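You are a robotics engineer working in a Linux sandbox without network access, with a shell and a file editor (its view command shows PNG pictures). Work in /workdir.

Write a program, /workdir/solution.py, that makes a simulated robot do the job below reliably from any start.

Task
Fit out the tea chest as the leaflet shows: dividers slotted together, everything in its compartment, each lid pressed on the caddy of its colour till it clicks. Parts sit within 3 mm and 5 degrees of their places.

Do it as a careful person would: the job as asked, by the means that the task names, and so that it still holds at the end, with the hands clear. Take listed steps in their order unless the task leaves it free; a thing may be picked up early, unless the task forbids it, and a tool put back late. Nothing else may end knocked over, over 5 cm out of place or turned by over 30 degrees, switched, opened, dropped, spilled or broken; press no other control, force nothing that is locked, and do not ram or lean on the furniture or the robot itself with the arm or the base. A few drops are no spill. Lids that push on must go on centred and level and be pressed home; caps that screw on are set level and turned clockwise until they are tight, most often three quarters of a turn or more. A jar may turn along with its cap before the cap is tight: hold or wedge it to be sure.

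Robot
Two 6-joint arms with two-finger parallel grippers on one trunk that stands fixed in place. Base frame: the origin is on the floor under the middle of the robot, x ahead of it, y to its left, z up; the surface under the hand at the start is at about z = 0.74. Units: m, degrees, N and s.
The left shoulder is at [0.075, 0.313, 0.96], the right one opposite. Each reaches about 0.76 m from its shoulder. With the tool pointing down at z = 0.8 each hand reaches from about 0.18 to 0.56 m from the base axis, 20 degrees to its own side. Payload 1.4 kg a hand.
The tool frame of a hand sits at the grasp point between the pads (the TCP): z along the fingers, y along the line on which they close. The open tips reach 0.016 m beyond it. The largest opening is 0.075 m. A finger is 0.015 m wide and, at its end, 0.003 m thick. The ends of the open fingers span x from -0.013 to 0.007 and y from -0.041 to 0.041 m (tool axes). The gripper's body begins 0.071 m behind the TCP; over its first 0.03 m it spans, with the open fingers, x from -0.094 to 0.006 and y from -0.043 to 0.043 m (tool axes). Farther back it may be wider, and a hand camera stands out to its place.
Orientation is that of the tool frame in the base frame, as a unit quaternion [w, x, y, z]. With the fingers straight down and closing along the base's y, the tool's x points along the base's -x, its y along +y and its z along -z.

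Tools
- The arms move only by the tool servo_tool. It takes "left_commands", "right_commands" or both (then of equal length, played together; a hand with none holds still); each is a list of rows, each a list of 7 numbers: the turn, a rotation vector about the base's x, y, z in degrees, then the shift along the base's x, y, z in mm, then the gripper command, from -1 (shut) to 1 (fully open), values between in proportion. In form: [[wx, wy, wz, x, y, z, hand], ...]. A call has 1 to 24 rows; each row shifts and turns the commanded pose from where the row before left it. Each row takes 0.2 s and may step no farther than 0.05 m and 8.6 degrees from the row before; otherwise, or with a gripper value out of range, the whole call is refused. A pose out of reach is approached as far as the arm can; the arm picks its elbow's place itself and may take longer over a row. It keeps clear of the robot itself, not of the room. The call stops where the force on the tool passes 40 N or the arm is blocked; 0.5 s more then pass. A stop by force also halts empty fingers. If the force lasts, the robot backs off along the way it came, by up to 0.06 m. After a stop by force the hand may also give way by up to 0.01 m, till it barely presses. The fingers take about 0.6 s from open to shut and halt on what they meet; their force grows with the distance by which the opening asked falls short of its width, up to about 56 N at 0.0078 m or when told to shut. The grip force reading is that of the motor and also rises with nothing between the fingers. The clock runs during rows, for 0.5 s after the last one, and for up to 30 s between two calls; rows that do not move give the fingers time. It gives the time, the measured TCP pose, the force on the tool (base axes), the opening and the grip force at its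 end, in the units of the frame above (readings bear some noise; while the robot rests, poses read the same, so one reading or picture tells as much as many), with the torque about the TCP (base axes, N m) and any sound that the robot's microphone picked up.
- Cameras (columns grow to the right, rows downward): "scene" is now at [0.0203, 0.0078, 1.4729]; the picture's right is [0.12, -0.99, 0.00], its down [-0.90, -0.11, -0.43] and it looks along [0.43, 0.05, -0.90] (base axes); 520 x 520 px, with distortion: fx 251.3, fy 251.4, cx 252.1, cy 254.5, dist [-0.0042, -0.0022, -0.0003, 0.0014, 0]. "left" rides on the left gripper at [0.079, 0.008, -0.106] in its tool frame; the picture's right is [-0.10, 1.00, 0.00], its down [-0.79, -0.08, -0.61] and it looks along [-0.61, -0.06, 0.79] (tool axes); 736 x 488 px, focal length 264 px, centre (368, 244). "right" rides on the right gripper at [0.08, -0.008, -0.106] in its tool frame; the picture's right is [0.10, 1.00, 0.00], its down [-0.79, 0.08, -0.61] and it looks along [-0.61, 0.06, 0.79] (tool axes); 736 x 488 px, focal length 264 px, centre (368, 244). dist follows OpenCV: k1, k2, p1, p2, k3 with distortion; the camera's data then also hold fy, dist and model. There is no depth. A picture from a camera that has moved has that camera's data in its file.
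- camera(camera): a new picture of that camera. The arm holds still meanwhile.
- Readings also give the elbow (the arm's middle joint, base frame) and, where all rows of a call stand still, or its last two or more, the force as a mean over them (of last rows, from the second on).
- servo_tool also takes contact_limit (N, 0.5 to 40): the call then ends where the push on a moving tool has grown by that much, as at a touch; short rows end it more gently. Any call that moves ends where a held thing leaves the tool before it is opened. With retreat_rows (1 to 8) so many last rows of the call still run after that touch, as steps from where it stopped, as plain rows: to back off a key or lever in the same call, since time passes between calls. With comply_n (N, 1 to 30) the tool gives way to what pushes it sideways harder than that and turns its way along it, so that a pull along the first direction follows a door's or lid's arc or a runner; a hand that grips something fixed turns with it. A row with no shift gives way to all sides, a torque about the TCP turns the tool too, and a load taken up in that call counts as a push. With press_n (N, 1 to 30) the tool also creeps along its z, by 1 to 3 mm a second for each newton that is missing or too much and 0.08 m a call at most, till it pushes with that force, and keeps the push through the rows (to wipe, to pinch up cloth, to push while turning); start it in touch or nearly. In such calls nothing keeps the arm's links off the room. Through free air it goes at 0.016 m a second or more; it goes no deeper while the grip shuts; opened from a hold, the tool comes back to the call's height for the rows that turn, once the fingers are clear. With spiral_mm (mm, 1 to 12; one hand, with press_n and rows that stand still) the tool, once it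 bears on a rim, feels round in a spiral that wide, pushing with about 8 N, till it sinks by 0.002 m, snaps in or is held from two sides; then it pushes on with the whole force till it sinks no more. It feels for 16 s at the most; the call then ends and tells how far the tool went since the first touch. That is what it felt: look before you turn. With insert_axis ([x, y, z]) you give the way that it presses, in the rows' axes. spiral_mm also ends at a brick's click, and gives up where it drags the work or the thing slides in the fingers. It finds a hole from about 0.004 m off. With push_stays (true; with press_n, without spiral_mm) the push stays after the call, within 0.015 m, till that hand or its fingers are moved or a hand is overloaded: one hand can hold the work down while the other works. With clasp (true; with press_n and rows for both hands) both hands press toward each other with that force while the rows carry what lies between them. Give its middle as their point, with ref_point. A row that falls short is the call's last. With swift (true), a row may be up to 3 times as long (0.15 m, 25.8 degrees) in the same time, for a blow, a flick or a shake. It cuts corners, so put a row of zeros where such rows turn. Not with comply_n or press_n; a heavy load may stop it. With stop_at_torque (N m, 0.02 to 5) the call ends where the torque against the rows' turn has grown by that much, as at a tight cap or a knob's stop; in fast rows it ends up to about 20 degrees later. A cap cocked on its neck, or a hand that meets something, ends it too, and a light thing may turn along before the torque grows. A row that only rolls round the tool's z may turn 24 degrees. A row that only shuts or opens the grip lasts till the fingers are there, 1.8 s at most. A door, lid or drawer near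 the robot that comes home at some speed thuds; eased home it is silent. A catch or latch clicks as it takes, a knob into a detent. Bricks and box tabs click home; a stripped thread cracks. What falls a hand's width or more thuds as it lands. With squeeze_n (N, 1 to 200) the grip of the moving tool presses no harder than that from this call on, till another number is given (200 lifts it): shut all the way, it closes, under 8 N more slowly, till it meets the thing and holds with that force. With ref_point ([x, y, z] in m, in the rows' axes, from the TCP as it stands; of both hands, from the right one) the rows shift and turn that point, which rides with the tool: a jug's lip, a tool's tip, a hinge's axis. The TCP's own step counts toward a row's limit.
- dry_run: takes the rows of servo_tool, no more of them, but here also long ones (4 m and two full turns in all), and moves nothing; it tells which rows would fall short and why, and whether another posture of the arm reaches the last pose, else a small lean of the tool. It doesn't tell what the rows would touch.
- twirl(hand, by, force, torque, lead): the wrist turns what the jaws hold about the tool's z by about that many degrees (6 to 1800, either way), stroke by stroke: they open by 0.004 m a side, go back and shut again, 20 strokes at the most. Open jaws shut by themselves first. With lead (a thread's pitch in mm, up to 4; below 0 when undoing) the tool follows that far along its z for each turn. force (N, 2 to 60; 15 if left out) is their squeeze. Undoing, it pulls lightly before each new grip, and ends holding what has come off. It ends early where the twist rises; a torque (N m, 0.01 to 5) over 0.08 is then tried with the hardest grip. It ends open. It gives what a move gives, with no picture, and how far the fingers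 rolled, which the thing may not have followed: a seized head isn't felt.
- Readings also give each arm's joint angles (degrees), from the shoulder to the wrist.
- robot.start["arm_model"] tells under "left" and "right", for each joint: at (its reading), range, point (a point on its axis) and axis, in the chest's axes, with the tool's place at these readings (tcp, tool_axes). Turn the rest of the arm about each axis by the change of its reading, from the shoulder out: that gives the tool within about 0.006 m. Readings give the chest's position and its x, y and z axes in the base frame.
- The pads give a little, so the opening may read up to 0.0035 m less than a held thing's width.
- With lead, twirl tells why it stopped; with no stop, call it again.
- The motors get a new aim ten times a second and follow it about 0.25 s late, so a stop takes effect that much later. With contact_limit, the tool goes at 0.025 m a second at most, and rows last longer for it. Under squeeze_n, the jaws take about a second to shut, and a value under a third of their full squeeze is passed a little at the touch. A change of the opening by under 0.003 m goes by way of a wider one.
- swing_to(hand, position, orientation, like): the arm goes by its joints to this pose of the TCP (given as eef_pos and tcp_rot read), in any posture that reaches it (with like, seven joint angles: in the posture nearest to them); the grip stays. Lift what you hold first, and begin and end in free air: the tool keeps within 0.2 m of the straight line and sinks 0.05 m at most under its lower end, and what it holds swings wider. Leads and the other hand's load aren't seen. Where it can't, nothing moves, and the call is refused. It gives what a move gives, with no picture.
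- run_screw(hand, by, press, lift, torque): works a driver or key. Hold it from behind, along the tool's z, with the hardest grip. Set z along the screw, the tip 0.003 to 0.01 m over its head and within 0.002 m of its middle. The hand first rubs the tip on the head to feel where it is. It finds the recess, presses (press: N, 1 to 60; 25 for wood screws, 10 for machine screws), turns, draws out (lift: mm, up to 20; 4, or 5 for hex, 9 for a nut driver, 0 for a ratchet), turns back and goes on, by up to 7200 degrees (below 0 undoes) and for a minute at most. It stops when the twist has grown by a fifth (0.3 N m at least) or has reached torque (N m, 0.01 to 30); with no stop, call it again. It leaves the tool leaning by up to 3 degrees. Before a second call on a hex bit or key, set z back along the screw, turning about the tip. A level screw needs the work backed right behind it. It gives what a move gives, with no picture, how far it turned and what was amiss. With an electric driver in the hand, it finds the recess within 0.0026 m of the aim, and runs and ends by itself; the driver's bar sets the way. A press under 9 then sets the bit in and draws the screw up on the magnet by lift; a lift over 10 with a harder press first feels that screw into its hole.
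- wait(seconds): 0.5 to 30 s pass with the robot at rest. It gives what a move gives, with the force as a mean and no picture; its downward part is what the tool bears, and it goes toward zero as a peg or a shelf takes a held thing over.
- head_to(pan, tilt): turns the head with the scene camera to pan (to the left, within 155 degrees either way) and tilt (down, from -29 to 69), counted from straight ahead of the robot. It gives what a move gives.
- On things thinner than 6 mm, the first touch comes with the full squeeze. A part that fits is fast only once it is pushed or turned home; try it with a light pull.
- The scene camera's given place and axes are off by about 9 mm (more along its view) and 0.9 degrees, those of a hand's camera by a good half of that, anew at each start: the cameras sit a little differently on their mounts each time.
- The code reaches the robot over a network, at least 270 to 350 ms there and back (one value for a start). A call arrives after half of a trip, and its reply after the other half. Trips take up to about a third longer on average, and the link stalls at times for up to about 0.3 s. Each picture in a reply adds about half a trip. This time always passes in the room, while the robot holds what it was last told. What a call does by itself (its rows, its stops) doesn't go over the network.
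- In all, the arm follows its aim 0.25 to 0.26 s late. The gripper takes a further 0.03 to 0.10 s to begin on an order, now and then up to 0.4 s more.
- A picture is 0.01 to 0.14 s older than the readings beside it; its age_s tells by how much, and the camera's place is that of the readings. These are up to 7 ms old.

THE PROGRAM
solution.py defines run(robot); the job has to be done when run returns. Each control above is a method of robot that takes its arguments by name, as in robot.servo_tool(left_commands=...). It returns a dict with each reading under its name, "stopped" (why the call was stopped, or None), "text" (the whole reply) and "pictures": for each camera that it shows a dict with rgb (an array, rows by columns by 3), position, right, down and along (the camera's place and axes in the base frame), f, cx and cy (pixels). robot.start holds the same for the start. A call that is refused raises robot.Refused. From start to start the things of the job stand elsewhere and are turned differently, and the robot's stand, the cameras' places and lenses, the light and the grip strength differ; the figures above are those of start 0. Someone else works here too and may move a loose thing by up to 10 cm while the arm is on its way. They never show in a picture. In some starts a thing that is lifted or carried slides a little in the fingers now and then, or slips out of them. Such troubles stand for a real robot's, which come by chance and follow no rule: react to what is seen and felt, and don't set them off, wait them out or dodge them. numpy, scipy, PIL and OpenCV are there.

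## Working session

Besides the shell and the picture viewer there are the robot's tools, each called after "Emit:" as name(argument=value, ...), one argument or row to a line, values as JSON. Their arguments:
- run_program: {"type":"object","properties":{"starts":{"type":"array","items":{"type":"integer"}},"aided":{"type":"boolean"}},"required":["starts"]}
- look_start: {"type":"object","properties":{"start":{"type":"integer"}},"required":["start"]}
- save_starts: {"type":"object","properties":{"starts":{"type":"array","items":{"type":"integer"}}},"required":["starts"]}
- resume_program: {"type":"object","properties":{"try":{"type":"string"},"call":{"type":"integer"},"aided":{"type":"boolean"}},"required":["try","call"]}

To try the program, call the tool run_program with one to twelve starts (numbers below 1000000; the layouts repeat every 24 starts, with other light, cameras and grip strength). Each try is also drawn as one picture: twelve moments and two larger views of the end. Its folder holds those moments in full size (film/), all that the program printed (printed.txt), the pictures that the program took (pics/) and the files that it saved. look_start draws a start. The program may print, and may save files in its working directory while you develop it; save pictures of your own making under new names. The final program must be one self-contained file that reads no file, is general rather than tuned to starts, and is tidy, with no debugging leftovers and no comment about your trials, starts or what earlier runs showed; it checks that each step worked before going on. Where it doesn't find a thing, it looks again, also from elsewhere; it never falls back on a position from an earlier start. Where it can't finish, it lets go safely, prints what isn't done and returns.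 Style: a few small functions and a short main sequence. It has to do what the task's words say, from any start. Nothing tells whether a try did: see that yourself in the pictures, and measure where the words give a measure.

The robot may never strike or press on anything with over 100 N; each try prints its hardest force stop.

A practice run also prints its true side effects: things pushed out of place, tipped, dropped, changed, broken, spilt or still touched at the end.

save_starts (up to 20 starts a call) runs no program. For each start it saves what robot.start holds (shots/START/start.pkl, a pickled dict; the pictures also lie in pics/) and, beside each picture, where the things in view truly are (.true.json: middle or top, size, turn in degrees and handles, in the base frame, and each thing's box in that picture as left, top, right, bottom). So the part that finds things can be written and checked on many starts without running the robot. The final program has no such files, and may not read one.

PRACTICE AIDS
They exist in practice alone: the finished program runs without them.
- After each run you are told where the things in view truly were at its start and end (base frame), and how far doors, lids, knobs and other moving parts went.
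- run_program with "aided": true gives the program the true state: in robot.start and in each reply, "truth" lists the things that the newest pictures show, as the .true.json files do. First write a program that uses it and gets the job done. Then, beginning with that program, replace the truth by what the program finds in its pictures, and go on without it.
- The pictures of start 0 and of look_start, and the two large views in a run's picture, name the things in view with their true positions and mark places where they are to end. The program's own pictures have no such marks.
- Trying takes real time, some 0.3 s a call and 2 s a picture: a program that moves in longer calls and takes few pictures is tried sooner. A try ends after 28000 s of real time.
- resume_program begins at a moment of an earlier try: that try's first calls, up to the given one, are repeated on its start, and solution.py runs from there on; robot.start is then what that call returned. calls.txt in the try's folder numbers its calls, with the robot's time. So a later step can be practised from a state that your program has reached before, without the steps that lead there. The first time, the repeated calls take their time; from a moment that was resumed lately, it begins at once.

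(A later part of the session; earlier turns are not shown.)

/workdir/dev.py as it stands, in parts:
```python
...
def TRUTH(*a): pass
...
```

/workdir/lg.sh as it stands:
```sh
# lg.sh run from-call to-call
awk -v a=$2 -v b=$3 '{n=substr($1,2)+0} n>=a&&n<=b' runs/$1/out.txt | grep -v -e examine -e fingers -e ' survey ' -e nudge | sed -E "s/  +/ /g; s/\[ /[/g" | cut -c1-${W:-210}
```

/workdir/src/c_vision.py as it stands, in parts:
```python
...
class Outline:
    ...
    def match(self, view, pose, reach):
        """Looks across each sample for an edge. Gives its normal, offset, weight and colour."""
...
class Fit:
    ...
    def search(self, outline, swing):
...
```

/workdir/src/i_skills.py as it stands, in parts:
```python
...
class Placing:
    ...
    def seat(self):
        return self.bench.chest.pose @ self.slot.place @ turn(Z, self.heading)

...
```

View /workdir/v/a.png

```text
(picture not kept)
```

```bash
cd /workdir; W=130 sh lg.sh 021_start80 522 650 | grep -v -e TRUTH -e FINAL -e ' chest ' -e ' move ' -e ' press ' -e ' lean '; W=150 sh lg.sh 021_start87 630 645 | grep -v -e TRUTH -e FINAL -e ' chest ' -e ' move '
```

```text
[522 p146 t928] standing red closed caddy [27.72 0.33 7.94 -0.01 -0.02 42.82] q 0.76 0.64 shown 0.44
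[525 p147 t932] release [0.13 -0.06 4.74 0.12 -0.02 0.39]
[528 p148 t935] standing red closed caddy [26.67 -0.89 7.95 -0.02 0. 42.33] q 0.81 0.71 shown 0.64
[528 p148 t935] DONE red closed caddy at y = 0 mm 1 1.60
[528 p148 t935] PLAN [('blue lid', 'left', inf), ('blue lid', 'right', 4.5)]
[530 p149 t942] sight blue lid [-0.28 0.15 4.4 -1.23 -3.56 0.29] q 1.00 1.00 shown 1.00 [0.41 0.4 0.68 2.29 1.98 3.63]
[530 p149 t942] take blue lid right 4.49 tilt 5.97 15.00 at [315.06 -471.87 747.92 -4.08 -16.86 18.41]
[532 p150 t945] sight blue lid [0.4 -0.09 0.56 -2.87 -6.69 -0.41] q 0.88 0.98 shown 1.00 [0.39 0.36 0.48 2.37 0.93 3.81]
[535 p150 t950] gripped blue lid 47.10 [-0.56 -0.09 0.55 0.14 -0.23 0.1 ]
[535 p150 t950] destination True [537.18 -172.82 797.56 -0.2 -0.11 118.59] tilt 14.95 margin 21.21
[538 p151 t958] load blue lid [1.1 -0.31 2.39 0.01 -8.53 0.01] q 0.62 0.96 shown 0.85 [0.39 0.33 0.47 0.58 0.8 0.6 ]
[538 p151 t958] standing blue caddy [27.94 -52.93 7.99 0.01 0. 44.42] q 0.57 0.00 shown 0.35
[540 p152 t960] load blue lid [-0.39 -0.16 0.48 0.01 -2.25 -0. ] q 0.52 0.96 shown 1.00 [0.39 0.34 0.48 0.59 0.9 0.6 ]
[543 p152 t966] on caddy [0.57 -0.49 7.3 -0.43 0.22 0.07]
[544 p152 t968] pressed [1.16 0.66 1.62 -0.09 1.24 0.04]
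[545 p152 t971] pressed [1.72 0.9 -0.73 0.25 1.7 0.27]
[546 p152 t973] pressed [2.47 1.81 -2.81 0.57 2.67 0.6 ]
[547 p152 t976] pressed [2.77 3.46 -5.62 1.37 3.26 0.88]
[547 p152 t976] SETBACK the blue lid has not clicked
[548 p152 t978] destination True [538.96 -173.27 798.82 0.19 -0.18 -87.05] tilt 25.63 margin 24.95
[551 p153 t989] load blue lid [0.05 -0.16 0.21 -0.04 -1.02 -0.02] q 0.60 0.98 shown 1.00 [0.45 0.34 0.64 0.6 2.4 0.61]
[551 p153 t989] standing blue caddy [26.99 -55.06 8. 0. 0. 44.43] q 0.00 0.00 shown 0.00
[553 p154 t991] load blue lid [0.09 -0.32 -0.11 -0. -2.08 -0.01] q 0.69 0.96 shown 1.00 [0.38 0.33 0.48 0.6 0.74 0.61]
[558 p154 t998] SETBACK something holds the right hand up
[559 p154 t1000] destination True [539.11 -168.64 798.87 0.62 -0.19 -94.53] tilt 29.02 margin 18.93
[561 p155 t1002] load blue lid [0.09 -0.35 -0.34 0.03 0.28 0. ] q 0.67 0.99 shown 1.00 [0.42 0.33 0.58 0.6 2.85 0.61]
[561 p155 t1002] standing blue caddy [26.99 -55.06 8. -0. 0. 44.43] q 0.00 0.00 shown 0.00
[563 p156 t1005] load blue lid [-0.2 -0.22 0.51 -0.02 1.32 -0.02] q 0.62 0.97 shown 1.00 [0.45 0.34 0.63 0.6 2.5 0.61]
[570 p156 t1015] on caddy [-0.99 -1.3 3.7 0.05 -0.09 0.07]
[571 p156 t1017] pressed [-0.4 -1.98 0.96 -0.06 0.17 0.09]
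[572 p156 t1020] pressed [-0.53 -2.94 -1.32 -0.64 0.97 -0.12]
[573 p156 t1022] pressed [-0.08 -5.24 -4.19 -1.27 2.13 -0.5 ]
[574 p156 t1025] pressed [0.23 -6.53 -6.38 -1.99 2.61 -0.68]
[574 p156 t1025] SETBACK the blue lid has not clicked
[575 p156 t1027] destination True [539.57 -171.22 799.31 0.83 -0.37 -88.1 ] tilt 27.42 margin 26.20
[577 p157 t1030] load blue lid [0.19 -0.2 -0.34 -0.01 -1.45 -0.01] q 0.60 0.98 shown 1.00 [0.42 0.34 0.58 0.6 2.74 0.61]
[577 p157 t1030] standing blue caddy [26.99 -55.06 8. 0. 0. 44.43] q 0.00 0.00 shown 0.00
[579 p158 t1032] load blue lid [-0.29 -0.23 0.33 -0. -0.28 -0.01] q 0.73 0.99 shown 1.00 [0.41 0.33 0.58 0.6 2.64 0.61]
[582 p158 t1038] on caddy [-0.96 -2.26 3.91 -0.4 0.07 0.24]
[583 p158 t1040] pressed [-1.9 -3.04 1.02 -0.73 0.9 0.3 ]
[584 p158 t1043] pressed [-0.95 -3.42 -1.22 -0.96 1.26 0.02]
[585 p158 t1045] pressed [-0.27 -4.31 -3. -1.26 2.02 -0.24]
[586 p158 t1048] pressed [0.22 -6.35 -6.38 -2.17 3.22 -0.68]
[586 p158 t1048] SETBACK the blue lid has not clicked
[587 p158 t1050] destination True [539.63 -171.02 798.82 0.35 -0.09 -88.6 ] tilt 29.02 margin 26.11
[589 p159 t1053] load blue lid [-0.3 0.03 0.45 -0. -0.77 0. ] q 0.62 0.98 shown 1.00 [0.42 0.34 0.63 0.6 2.93 0.61]
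[589 p159 t1053] standing blue caddy [26.99 -55.06 8. -0. 0. 44.43] q 0.00 0.00 shown 0.00
[591 p160 t1055] load blue lid [0.33 -0.19 -0.38 0.01 -0.6 0. ] q 0.71 0.98 shown 1.00 [0.4 0.34 0.6 0.6 2.98 0.61]
[596 p160 t1063] on caddy [-1.27 -1.39 7.29 -0.19 0.15 -0.28]
[597 p160 t1066] pressed [-0.91 -2.72 0.7 -0.83 0.73 -0.35]
[598 p160 t1069] pressed [-0.74 -3.14 -1.34 -1.37 1.84 -0.88]
[599 p160 t1071] pressed [-0.71 -3.69 -3.53 -1.93 2.54 -1.16]
[600 p160 t1074] pressed [-1.65 -5.65 -6.69 -2.63 3.91 -1.39]
[600 p160 t1074] SETBACK the blue lid has not clicked
[601 p160 t1076] destination True [539.45 -169.56 798.92 0.58 -0.24 -85.49] tilt 30.42 margin 23.65
[603 p161 t1078] load blue lid [0.05 -0.2 -1.3 0.02 -2.23 0.01] q 0.58 0.98 shown 1.00 [0.42 0.34 0.57 0.61 3.48 0.61]
[603 p161 t1078] standing blue caddy [26.99 -55.06 8. 0. 0. 44.43] q 0.00 0.00 shown 0.00
[605 p162 t1081] load blue lid [0.09 -0.26 0.15 -0.01 -1.41 -0.01] q 0.76 0.99 shown 1.00 [0.39 0.33 0.48 0.61 3.62 0.61]
[612 p162 t1091] on caddy [-1.65 -0.66 7.02 -0.11 0.27 0.05]
[613 p162 t1093] pressed [-1.39 -2.23 1.73 -0.61 0.88 -0.21]
[614 p162 t1096] pressed [-1.04 -2.64 -0.5 -0.7 2.06 -0.69]
[615 p162 t1098] pressed [-0.96 -3.54 -2.74 -1.13 3.08 -1.15]
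[616 p162 t1101] pressed [-1.21 -5.3 -5.82 -1.89 4.34 -1.59]
[616 p162 t1101] SETBACK the blue lid has not clicked
[617 p162 t1103] destination True [539.8 -170.01 798.84 0.44 -0.19 -86.98] tilt 34.01 margin 25.45
[619 p163 t1106] load blue lid [-0.02 -0.34 -0.37 0.02 -1.06 0. ] q 0.71 0.97 shown 1.00 [0.39 0.33 0.46 0.61 3.71 0.61]
[619 p163 t1106] standing blue caddy [26.99 -55.06 8. 0. 0. 44.43] q 0.00 0.00 shown 0.00
[621 p164 t1108] load blue lid [-0.11 -0.34 0.06 0.02 -0.9 0.01] q 0.82 0.97 shown 1.00 [0.41 0.33 0.44 0.61 3.76 0.61]
[626 p164 t1116] on caddy [-1.09 -1.69 5.62 -0.16 -0.08 -0.21]
[627 p164 t1119] pressed [0.44 -2.55 -0.24 -0.26 0.78 -0.61]
[628 p164 t1121] pressed [0.91 -3.13 -2.16 -0.77 1.33 -0.69]
[629 p164 t1124] pressed [1.06 -3.78 -4.08 -1.42 2.5 -1.25]
[630 p164 t1126] pressed [0.33 -5.74 -7.05 -2.19 3.75 -1.69]
[630 p164 t1126] SETBACK the blue lid has not clicked
[631 p164 t1129] destination False [336.91 -243.17 740. -0. -0. -70. ] tilt 35.82 margin 41.12
[638 p164 t1147] PLAN [('blue lid', 'left', 10.6), ('blue lid', 'right', 4.2)]
[640 p165 t1152] sight blue lid [-2.49 -0.72 -0.7 -0.15 0.45 -0.04] q 0.95 1.00 shown 1.00 [0.34 0.41 0.58 0.32 0.36 2.37]
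[640 p165 t1152] take blue lid right 4.11 tilt 14.53 15.00 at [332.04 -243.06 739.3 -0.4 0.3 -70.04]
[642 p166 t1155] sight blue lid [-0.23 0.2 0.3 -0.14 -0.2 -0.27] q 0.96 1.00 shown 1.00 [0.39 0.32 0.41 0.31 0.27 3.86]
[644 p166 t1159] gripped blue lid 47.30 [-0.97 0.19 -1.3 -0.14 0.22 0.24]
[644 p166 t1159] destination True [538.88 -168.01 799.89 0.16 -0.96 -41.05] tilt 15.58 margin 29.28
[646 p167 t1163] load blue lid [-0.93 -0.04 1.55 -0.23 -1.47 0.05] q 0.84 0.88 shown 1.00 [0.38 0.33 0.43 0.36 0.3 0.6 ]
[646 p167 t1163] standing blue caddy [25.19 -53.65 8.01 0. 0.02 43.04] q 0.86 0.66 shown 0.46
[648 p168 t1166] load blue lid [-0.2 -0.1 0.18 -0.2 -0.08 0.05] q 0.82 0.88 shown 1.00 [0.39 0.33 0.46 0.37 0.33 0.6 ]
[630 p232 t1531] search blue caddy None
[630 p232 t1531] SETBACK the blue caddy is not to be seen
[630 p232 t1531] FAILED blue caddy at y = -56 mm 20 False
[630 p232 t1531] PLAN [('green lid', 'left', inf), ('green lid', 'right', 4.5)]
[632 p233 t1539] sight green lid [-0.47 2.89 1.13 0.76 0.89 1.36] q 0.97 1.00 shown 1.00 [0.36 0.41 0.61 0.49 0.89 2.58]
[632 p233 t1539] take green lid right 4.43 tilt 14.43 25.00 at [384.98 -570.4 745.27 11.74 1.39 -2.92]
[634 p234 t1542] sight green lid [0.04 0.6 -0.25 -0.96 -0.14 -0.7 ] q 0.92 1.00 shown 1.00 [0.43 0.33 0.46 0.84 0.44 3.78]
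[638 p234 t1549] gripped green lid 48.70 [2.49 -0.31 -1.64 -0.31 -0.56 0.17]
[638 p234 t1549] destination True [525.4 -3.29 797.11 -0.06 -0.18 41.63] tilt 25.64 margin 35.60
[641 p235 t1556] load green lid [-5.56 -0.35 -1.14 -0.17 0.74 0.07] q 0.32 0.71 shown 1.00 [0.5 0.34 0.66 0.52 0.52 0.59]
[641 p235 t1556] load green lid [-5.36 -0.24 -2.45 -0.16 -1.3 0.06] q 0.34 0.67 shown 1.00 [0.48 0.34 0.61 0.72 0.46 0.95]
[641 p235 t1556] destination True [524.84 -2.48 797.25 0.15 0.13 39.3 ] tilt 25.43 margin 34.81
[643 p236 t1559] load green lid [-4.57 -0.07 -2.13 -0.14 -2.05 0.06] q 0.26 0.69 shown 1.00 [0.51 0.35 0.62 0.53 0.47 0.59]
[643 p236 t1559] load green lid [-4.87 -0.19 -1.72 -0.56 -2.24 0.23] q 0.27 0.69 shown 1.00 [0.52 0.34 0.64 0.73 0.49 0.96]
[643 p236 t1559] destination True [525.63 -2.92 796.57 0.29 0.17 40.1 ] tilt 25.44 margin 34.36
[645 p237 t1562] load green lid [-4.83 -0.2 -2.69 0.01 2.49 -0.01] q 0.34 0.71 shown 1.00 [0.51 0.34 0.63 0.51 0.43 0.59]
[645 p237 t1562] load green lid [-0.42 0.47 -3.43 -0.51 -3.16 0.23] q 0.23 0.52 shown 1.00 [0.56 0.37 0.76 0.76 0.64 0.96]
[645 p237 t1562] destination True [525.3 -3.07 797.1 0.21 0.13 42.67] tilt 25.46 margin 34.25
```

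```bash
cd /workdir; grep -e 'yellow closed' -e 'yellow lid' -e release runs/021_start54/out.txt | grep -v -e TRUTH -e FINAL | awk '{n=substr($1,2)+0} (n>=520&&n<=680)||n>900' | sed -E "s/  +/ /g; s/\[ /[/g" | cut -c1-140; grep FINAL runs/021_start54/out.txt | tail -10| sed -E "s/  +/ /g; s/\[ /[/g"
```

```text
[520 p161 t916] gripped yellow closed caddy 47.80 [-1. -0.84 -1.78 -0.16 0.28 -0.2 ]
[521 p162 t916] standing yellow closed caddy [24.98 55.35 8.02 0.01 -0.01 48.07] q 0.67 0.92 shown 0.27
[529 p163 t924] release [0.49 -0.23 3.13 0. 0.01 0.08]
[532 p164 t928] standing yellow closed caddy [27.55 54.42 7.96 0.01 0.05 47.29] q 0.78 0.86 shown 0.51
[532 p164 t928] DONE yellow closed caddy at y = 56 mm 3 1.64
[562 p170 t973] release [-0.1 -0.39 1.39 0.05 -0.11 0.04]
[591 p177 t1018] release [-0.19 0.36 1.68 0.14 0.06 -0.01]
[605 p182 t1036] release [-0.15 -0.04 1.89 0.37 0.32 -0.13]
[634 p189 t1080] release [-0.32 0.04 4.63 0.11 0.11 0.12]
[669 p197 t1147] release [0.32 0.54 3.11 0.24 -0.05 0.04]
[904 p247 t1573] gripped yellow closed caddy 47.00 [-0.67 0.75 -0.86 0.07 0.44 0.17]
[905 p248 t1573] standing yellow closed caddy [26.4 55.23 8.04 -0.02 -0.02 41.08] q 0.65 0.84 shown 0.24
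[908 p249 t1577] release [-0.49 0.11 1.78 0.05 0.38 0.15]
[911 p250 t1580] standing yellow closed caddy [27.19 55. 7.8 -0. 0.07 40.8 ] q 0.80 0.85 shown 0.52
[911 p250 t1580] DONE yellow closed caddy at y = 56 mm 4 1.30
[928 p254 t1600] release [0.96 -0.4 4.2 -0.03 -0.13 0.08]
[942 p259 t1632] standing yellow closed caddy [26.59 54.12 8. 0.01 -0. 40.35] q 0.71 0.60 shown 0.12
[942 p259 t1632] standing yellow closed caddy [26.86 53.9 7.99 -0. 0.02 36.12] q 0.82 0.86 shown 0.42
[942 p259 t1632] standing yellow closed caddy [26.9 55.16 8. -0. -0. 40.78] q 0.25 0.80 shown 0.03
[942 p259 t1632] standing yellow closed caddy [25.68 53.82 7.92 0.01 0.02 40.52] q 0.84 0.89 shown 0.38
[942 p259 t1632] PLAN [('yellow closed caddy', 'left', 13.2), ('yellow closed caddy', 'right', 6.0)]
[944 p260 t1642] standing yellow closed caddy [26.86 55.27 7.74 0.01 0.05 37.95] q 0.86 0.78 shown 0.49
[944 p260 t1642] take yellow closed caddy right 6.13 tilt 29.97 30.00 at [588.88 -57.32 746.72 0.07 0.08 38.96]
[946 p261 t1644] standing yellow closed caddy [26.95 54.64 7.86 -0.01 0. 48.27] q 0.84 0.81 shown 0.44
[953 p261 t1653] gripped yellow closed caddy 47.90 [-0.1 -0.02 -0.61 -0.02 -0.37 0.25]
[954 p262 t1653] standing yellow closed caddy [26.51 53.28 8.22 0. -0.04 48.09] q 0.79 0.91 shown 0.24
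[962 p263 t1662] release [-0.47 1.33 3.07 0.07 0.18 0.07]
[965 p264 t1665] standing yellow closed caddy [25.78 58.01 7.75 -0. 0.05 47.56] q 0.79 0.78 shown 0.52
[965 p264 t1665] PLAN [('yellow closed caddy', 'left', 16.6), ('yellow closed caddy', 'right', 10.7)]
[967 p265 t1668] standing yellow closed caddy [26.15 57.81 8.11 0. 0.04 47.03] q 0.75 0.83 shown 0.53
[967 p265 t1668] take yellow closed caddy right 10.88 tilt 30.17 30.00 at [588.74 -54.26 747.17 0.21 -0.09 47.92]
[969 p266 t1670] standing yellow closed caddy [25.67 58.06 7.72 0.01 0.02 50.35] q 0.86 0.77 shown 0.49
[977 p266 t1681] gripped yellow closed caddy 47.60 [-1.02 -0.94 -2.86 -0.42 0.25 0.07]
[978 p267 t1681] standing yellow closed caddy [24.9 57.47 8.18 -0. -0.02 50.32] q 0.67 0.91 shown 0.25
[985 p268 t1689] release [0.06 0.22 1.29 -0. 0.04 0.11]
[988 p269 t1692] standing yellow closed caddy [26.71 55.27 7.84 0.01 0.03 49.77] q 0.87 0.79 shown 0.47
[988 p269 t1692] DONE yellow closed caddy at y = 56 mm 6 1.49
[999 p273 t1721] standing yellow closed caddy [26.4 54.19 8.02 -0.01 0.01 47.69] q 0.82 0.85 shown 0.47
[999 p273 t1721] standing yellow closed caddy [26.14 54.15 7.99 0.01 0.01 45.64] q 0.90 0.93 shown 0.43
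[999 p273 t1721] standing yellow closed caddy [25.89 52.49 7.95 0.03 -0.02 49.92] q 0.93 0.92 shown 0.38
[999 p273 t1721] standing yellow closed caddy [25.69 53.26 7.97 0.01 -0.02 49.8 ] q 0.83 0.91 shown 0.40
[999 p273 t1721] FINAL green closed caddy at y = 112 mm [-1.05 -2.01 -0.08 0.01 0. 37.93]
[999 p273 t1721] FINAL yellow closed caddy at y = 56 mm [-1.94 -2.4 -0.01 0.01 -0. 48.05]
[999 p273 t1721] FINAL red closed caddy at y = 0 mm [1.1 -2.18 -0.09 -0. 0.01 41.49]
[999 p273 t1721] FINAL blue closed caddy at y = -56 mm [-1.3 -1. -0.03 0.01 0.01 62.15]
[999 p273 t1721] FINAL purple closed caddy at y = -112 mm [-1.07 0.15 0.03 -0.01 0.02 42.18]
[999 p273 t1721] FINAL pink carton at y = 0 mm [-0.51 -0.67 0.04 0. -0. -0.51]
[999 p273 t1721] FINAL amber jar at y = -112 mm [-1.49 0.52 -0.07 0. -0. 2.4 ]
[999 p273 t1721] FINAL white jar at y = -56 mm [0.31 0.18 0.12 0.01 -0. -42.46]
[999 p273 t1721] FINAL white jar at y = 56 mm [-0.07 -0.87 0.08 -0.01 -0. 45.66]
[999 p273 t1721] FINAL amber jar at y = 112 mm [-0.99 0.4 -0.09 -0. -0. -40.9 ]
```

```bash
cd /workdir; cat ts.py; for r in runs/021_start{100,83,73,60,91,80}; do echo $r; grep FINAL $r/out.txt | tail -10| sed -E "s/.*mm \[ *//; s/  +/ /g" | awk '{printf "%.1f ", sqrt($1*$1+$2*$2)} END {print ""}'; done
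```

```text
import glob,re,numpy as np
rows=[]
for f in sorted(glob.glob('runs/01[4-9]_*/out.txt')):
    L=open(f).read().split('\n')
    for i,l in enumerate(L):
        if '] on caddy' in l:
            v=np.array(l.split('on caddy [')[1].strip(']').split(),float)
            m=re.search(r'miss \[([^\]]*)\]',L[i-1]); miss=np.array(m.group(1).split(),float) if m else np.zeros(6)
            pr=[];ok=False
            for x in L[i+1:i+20]:
                if ' press ' in x:
                    fo=int(x.split('press ')[1].split()[0])
                    if fo>2: pr.append(fo)
                    ok|=x.endswith('True')
                if 'SETBACK' in x or 'standing' in x: break
            rows.append((f.split('/')[1],l.split(']')[0],np.hypot(*miss[:2]),v[2],pr[-1] if pr else 0,ok))
for r in sorted(rows,key=lambda r:-r[3])[:45]: print('%s %s lateral %.1f height %.1f force %d %s'%r)
print(len(rows),sum(r[5] for r in rows))
print([r for r in rows if not r[5]])
runs/021_start100
0.4 1.5 1.2 1.4 0.6 1.3 1.5 0.5 0.7 1.2 
runs/021_start83
1.3 0.8 2.0 2.6 0.8 0.8 0.7 1.4 1.0 1.9 
runs/021_start73
1.7 1.9 0.9 2.0 1.1 0.6 0.9 0.7 0.8 0.3 
runs/021_start60
0.8 1.9 1.6 2.0 0.7 0.5 1.6 1.2 0.4 0.7 
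runs/021_start91
1.6 1.3 0.5 0.4 1.5 1.5 0.5 0.7 1.1 1.2 
runs/021_start80
2.2 1.5 1.4 2.1 1.4 0.3 1.1 2.2 0.7 1.6 
```

```bash
cd /workdir; cat > rel.py <<'E'
import glob,re,sys,numpy as np
np.set_printoptions(precision=2,suppress=True,linewidth=170)
vec=lambda s:np.array(re.search(r'\[([^\]]*)\]',s)[1].split(),float)
R=[]
for f in sorted(sum([glob.glob(f'runs/{p}*/out.txt') for p in sys.argv[1:]],[])):
    L=[l.split('] ',1) for l in open(f).read().split('\n') if l.startswith('[') and '] ' in l]; last={}; rel=None; tilt=0
    for i,(h,l) in enumerate(L):
        l=l.strip()
        m=re.search(r'^(destination|take).* tilt ([\d.]+)',l)
        if m: tilt=float(m[2])
        if l.startswith('take'): arm=re.search('left|right',l)[0]
        if l.startswith('release ['): rel=vec(l)
        if l.startswith('gripped') and 'closed' in l: last.pop(l.split()[1]+' closed caddy',None)
        m=re.match(r'(standing|TRUTH review) ([a-z ]+) \[',l)
        if m:
            v=vec(l); seat=np.array([np.sign(v[0])*28,round(v[1]/56)*56]); key=m[2] if 'jar' not in m[2] else m[2]+str(seat[1])
            if m[1]=='standing' and rel is not None:
                a=np.radians(v[5]); M=np.array([[np.cos(a),np.sin(a)],[-np.sin(a),np.cos(a)]])
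                last[key]=dict(run=f.split('/')[1],h=h,kind=m[2].split(' ',1)[1],rel=rel,M=M,st=M@(v[:2]-seat),tilt=tilt,arm=arm,head=v[5]); R.append(last[key]); rel=None
            elif m[1]!='standing' and key in last and 'rv' not in last[key]: last[key]['rv']=last[key]['M']@(v[:2]-seat)
for kind in('caddy','closed caddy','jar','carton'):
  for sg in (1,-1):
    for lo,hi in((-9,2),(2,3.5),(3.5,9)):
        S=[r for r in R if r['kind']==kind and lo<=r['rel'][2]<hi and r['head']*sg>0]
        if len(S)<3: continue
        a=np.array([r['rel'][:2] for r in S]); b=np.array([r['st']-r['rel'][:2] for r in S]); V=[r for r in S if 'rv' in r]
        print(kind,sg,lo,len(S),'rel',a.mean(0),a.std(0),'st-rel',b.mean(0),b.std(0),end=' ')
        if V: c=np.array([r['rv']-r['st'] for r in V]); d=np.array([r['rv']-r['rel'][:2] for r in V]); print('rv-st',c.mean(0),c.std(0),'rv-rel',d.mean(0),d.std(0))
        else: print()
for run in sorted({r['run'] for r in R}):
    V=[r for r in R if r['run']==run and 'rv' in r and r['kind']=='closed caddy']
    if V: d=np.array([r['rv']-r['rel'][:2] for r in V]); c=np.array([r['rv']-r['st'] for r in V]); print(run,len(V),'rv-rel',d.mean(0),d.std(0),'rv-st',c.mean(0),c.std(0))
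E
python3 rel.py 019 021
```

```text
caddy 1 -9 40 rel [-0.09  0.06] [0.62 0.33] st-rel [ 0.88 -0.01] [0.72 0.79] rv-st [ 0.   -0.11] [0.13 0.01] rv-rel [ 0.12 -0.35] [1.04 0.31]
caddy 1 2 27 rel [-0.04  0.05] [0.51 0.39] st-rel [1.37 0.23] [1.26 0.8 ] rv-st [ 0.19 -0.41] [0. 0.] rv-rel [ 1.07 -1.08] [0. 0.]
caddy 1 3.5 12 rel [ 0.02 -0.08] [0.3  0.37] st-rel [2.45 0.14] [0.87 0.45] 
caddy -1 -9 11 rel [-0.25 -0.03] [0.58 0.32] st-rel [0.6  0.16] [0.98 0.74] 
caddy -1 2 6 rel [0.28 0.04] [0.42 0.34] st-rel [ 1.07 -0.21] [0.95 0.62] 
caddy -1 3.5 3 rel [ 0.15 -0.19] [0.67 0.29] st-rel [1.37 0.19] [0.75 0.77] 
closed caddy 1 -9 35 rel [-0.42  0.09] [0.53 0.42] st-rel [-0.68 -0.13] [0.9  0.96] rv-st [-0.46 -0.19] [0.66 0.46] rv-rel [-0.98 -0.36] [1.15 0.9 ]
closed caddy 1 2 47 rel [-0.37  0.14] [0.74 0.57] st-rel [-0.67  0.26] [1.12 0.93] rv-st [-0.22 -0.04] [0.72 0.35] rv-rel [-0.48 -0.01] [1.31 0.85]
closed caddy 1 3.5 29 rel [ 0.4  -0.28] [0.92 0.86] st-rel [-0.41 -0.06] [1.01 0.7 ] rv-st [-0.38 -0.1 ] [0.39 0.28] rv-rel [-0.77 -0.18] [1.   0.61]
closed caddy -1 -9 6 rel [-0.68 -0.42] [0.69 0.38] st-rel [-0.7  -0.21] [1.24 0.71] rv-st [-0.53  0.01] [0.1  0.17] rv-rel [ 0.15 -0.27] [0.96 0.02]
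closed caddy -1 2 12 rel [-0.08  0.17] [0.42 0.59] st-rel [-0.42 -0.02] [1.22 0.9 ] rv-st [0.27 0.02] [0.81 0.42] rv-rel [-0.43  0.02] [1.31 0.76]
closed caddy -1 3.5 13 rel [0.18 0.09] [0.47 0.37] st-rel [-0.85 -0.5 ] [0.85 0.77] rv-st [-0.26 -0.11] [0.58 0.43] rv-rel [-0.98 -0.8 ] [1.35 0.87]
jar 1 -9 19 rel [-0.33  0.1 ] [0.59 0.55] st-rel [0.1  0.45] [0.58 0.46] rv-st [-0.32  0.03] [0.29 0.31] rv-rel [-0.13  0.45] [0.64 0.59]
jar 1 2 10 rel [-0.05 -0.25] [0.28 0.26] st-rel [0.19 0.06] [0.69 0.66] rv-st [-0.26 -0.11] [0.27 0.27] rv-rel [-0.07 -0.05] [0.71 0.68]
jar 1 3.5 6 rel [ 0.11 -0.33] [0.18 0.94] st-rel [-0.11 -0.35] [0.95 1.02] rv-st [-0.11  0.27] [0.26 0.14] rv-rel [ 0.44 -0.08] [0.31 0.34]
jar -1 -9 26 rel [-0.34 -0.02] [0.59 0.45] st-rel [ 0.26 -0.28] [0.91 0.68] rv-st [-0.26  0.25] [0.28 0.3 ] rv-rel [-0.02 -0.02] [0.73 0.59]
jar -1 2 20 rel [ 0.14 -0.03] [0.42 0.31] st-rel [ 0.05 -0.03] [0.83 0.73] rv-st [-0.26  0.14] [0.3  0.24] rv-rel [-0.17  0.04] [0.73 0.72]
jar -1 3.5 8 rel [0.12 0.14] [0.36 0.3 ] st-rel [-0.07 -0.09] [0.49 0.7 ] rv-st [-0.21  0.15] [0.27 0.22] rv-rel [-0.42  0.24] [0.49 0.52]
carton 1 -9 4 rel [-0.1  -0.04] [0.42 0.66] st-rel [-0.64  0.42] [0.19 0.2 ] rv-st [-0.03 -0.02] [0.07 0.34] rv-rel [-0.64  0.3 ] [0.25 0.43]
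carton 1 2 3 rel [-0.33  0.1 ] [0.3  0.31] st-rel [0.09 0.14] [0.06 0.6 ] rv-st [ 0.14 -0.08] [0.17 0.23] rv-rel [0.23 0.06] [0.17 0.65]
carton 1 3.5 3 rel [ 0.36 -0.14] [0.45 0.36] st-rel [-0.5  -0.19] [0.22 0.23] rv-st [-0.01 -0.28] [0.16 0.18] rv-rel [-0.51 -0.47] [0.34 0.19]
carton -1 -9 4 rel [0.01 0.07] [0.51 0.3 ] st-rel [-0.34 -0.33] [0.32 0.16] rv-st [0.09 0.31] [0.24 0.28] rv-rel [-0.25 -0.03] [0.12 0.17]
carton -1 2 6 rel [-0.01 -0.24] [0.36 0.47] st-rel [-0.3   0.04] [0.37 0.27] rv-st [ 0.08 -0.06] [0.21 0.28] rv-rel [-0.22 -0.03] [0.46 0.42]
019_start35 5 rv-rel [-1.64 -0.25] [0.44 0.34] rv-st [-0.53 -0.11] [0.36 0.33]
019_start36 5 rv-rel [-1.34 -0.03] [0.54 0.52] rv-st [-0.75 -0.16] [0.43 0.22]
019_start37 5 rv-rel [-0.41 -0.51] [0.22 0.77] rv-st [-0.24  0.06] [0.19 0.13]
019_start48 5 rv-rel [-0.55  0.22] [1.   0.72] rv-st [-0.42 -0.02] [0.11 0.17]
019_start49 5 rv-rel [-0.8  -0.04] [1.1  0.88] rv-st [-0.25 -0.07] [0.16 0.28]
019_start51 5 rv-rel [-1.29 -0.31] [0.65 1.04] rv-st [-0.51  0.08] [0.41 0.47]
019_start53 6 rv-rel [ 0.29 -0.15] [1.5  0.68] rv-st [0.51 0.03] [1.   0.54]
019_start74 5 rv-rel [ 0.05 -0.3 ] [0.79 0.57] rv-st [-0.16  0.06] [0.14 0.27]
019_start76 4 rv-rel [-0.46 -0.36] [0.91 0.43] rv-st [-0.22  0.13] [0.15 0.09]
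019_start82 5 rv-rel [-0.54 -0.49] [0.42 0.55] rv-st [-0.32 -0.19] [0.39 0.25]
021_start100 6 rv-rel [-0.52 -0.07] [1.25 0.72] rv-st [-0.53 -0.36] [0.48 0.31]
021_start54 8 rv-rel [-2.12 -0.29] [0.9  0.75] rv-st [-1.03 -0.26] [0.47 0.22]
021_start60 5 rv-rel [-0.6  -0.15] [0.61 0.74] rv-st [-0.3  -0.11] [0.19 0.27]
021_start73 5 rv-rel [-0.87 -0.17] [0.92 0.7 ] rv-st [-0.24 -0.08] [0.46 0.14]
021_start80 5 rv-rel [-1.24  0.37] [0.65 1.09] rv-st [-0.11  0.08] [0.2  0.07]
021_start83 6 rv-rel [-1.3  -0.06] [1.09 0.82] rv-st [-0.5  -0.01] [0.29 0.16]
021_start87 3 rv-rel [ 0.83 -0.37] [0.23 1.42] rv-st [ 0.1  -0.55] [0.57 0.59]
021_start91 7 rv-rel [ 0.65 -0.57] [1.72 1.23] rv-st [ 0.58 -0.3 ] [1.28 0.8 ]
021_start95 4 rv-rel [-0.71 -0.47] [0.51 0.23] rv-st [-0.23  0.13] [0.23 0.22]
```

```bash
cd /workdir; sed -i "s#glob.glob('runs/01\[4-9\]_\*/out.txt')#glob.glob('runs/01[4-9]_*/out.txt')+glob.glob('runs/02*/out.txt')#" ts.py; python3 ts.py | cut -c1-100 | head -47
```

```text
014_start57 [514 p165 t883 lateral 1.1 height 12.8 force 6 True
019_start51 [476 p142 t905 lateral 2.8 height 11.2 force 17 False
021_start91 [425 p130 t743 lateral 2.1 height 10.7 force 17 False
021_start91 [442 p132 t770 lateral 4.6 height 9.8 force 12 False
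021_start87 [1113 p430 t2921 lateral 2.7 height 9.8 force 6 True
014_start67 [556 p179 t871 lateral 2.4 height 9.0 force 6 True
014_start63 [458 p163 t798 lateral 3.3 height 8.8 force 6 True
014_start52 [602 p186 t1099 lateral 3.1 height 8.6 force 6 True
021_start73 [642 p187 t1139 lateral 3.2 height 8.6 force 6 True
021_start60 [502 p143 t855 lateral 2.5 height 8.4 force 6 True
019_start48 [553 p160 t987 lateral 4.2 height 8.3 force 6 True
014_start57 [745 p211 t1241 lateral 4.1 height 8.3 force 6 True
019_start35 [472 p151 t871 lateral 2.7 height 8.2 force 6 True
019_start37 [469 p143 t863 lateral 0.4 height 8.2 force 6 True
014_start31 [519 p160 t868 lateral 4.1 height 8.1 force 6 True
014_start50 [768 p227 t1375 lateral 2.0 height 8.0 force 17 True
021_start80 [518 p145 t920 lateral 3.2 height 7.9 force 12 True
014_start31 [710 p198 t1151 lateral 2.8 height 7.7 force 22 False
014_start30 [459 p135 t854 lateral 1.9 height 7.6 force 6 True
019_start35 [517 p160 t957 lateral 1.0 height 7.5 force 12 True
021_start80 [543 p152 t966 lateral 1.0 height 7.3 force 22 False
021_start80 [596 p160 t1063 lateral 0.5 height 7.3 force 22 False
014_start47 [477 p143 t795 lateral 0.9 height 7.2 force 12 True
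021_start80 [612 p162 t1091 lateral 0.6 height 7.0 force 22 False
014_start31 [653 p188 t1066 lateral 1.6 height 6.7 force 22 True
014_start31 [586 p174 t969 lateral 1.4 height 6.5 force 12 True
021_start54 [476 p151 t859 lateral 1.0 height 6.3 force 12 True
019_start51 [408 p126 t775 lateral 0.7 height 6.0 force 12 True
021_start54 [550 p168 t958 lateral 1.8 height 5.9 force 12 True
021_start80 [626 p164 t1116 lateral 0.8 height 5.6 force 22 False
021_start83 [455 p128 t820 lateral 1.6 height 5.6 force 12 True
014_start67 [821 p233 t1261 lateral 2.6 height 5.6 force 12 True
021_start73 [551 p163 t1005 lateral 0.6 height 5.6 force 17 True
019_start74 [475 p151 t864 lateral 0.8 height 5.0 force 12 True
014_start57 [562 p175 t958 lateral 2.1 height 4.9 force 6 True
021_start80 [652 p168 t1173 lateral 0.1 height 4.9 force 12 True
019_start37 [358 p117 t691 lateral 1.2 height 4.8 force 6 True
021_start80 [467 p133 t846 lateral 2.3 height 4.8 force 12 True
021_start54 [583 p175 t1006 lateral 0.8 height 4.4 force 12 True
021_start70 [459 p143 t884 lateral 0.4 height 4.4 force 12 True
021_start91 [516 p149 t903 lateral 0.4 height 4.3 force 12 True
019_start82 [502 p145 t953 lateral 0.3 height 4.3 force 12 True
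019_start53 [531 p153 t975 lateral 0.7 height 3.9 force 12 True
021_start80 [582 p158 t1038 lateral 1.1 height 3.9 force 22 False
014_start52 [507 p166 t964 lateral 0.6 height 3.9 force 12 True
149 139
[('014_start31', '[710 p198 t1151', np.float64(2.7598007174431998), np.float64(7.7), 22, False), ('0
```

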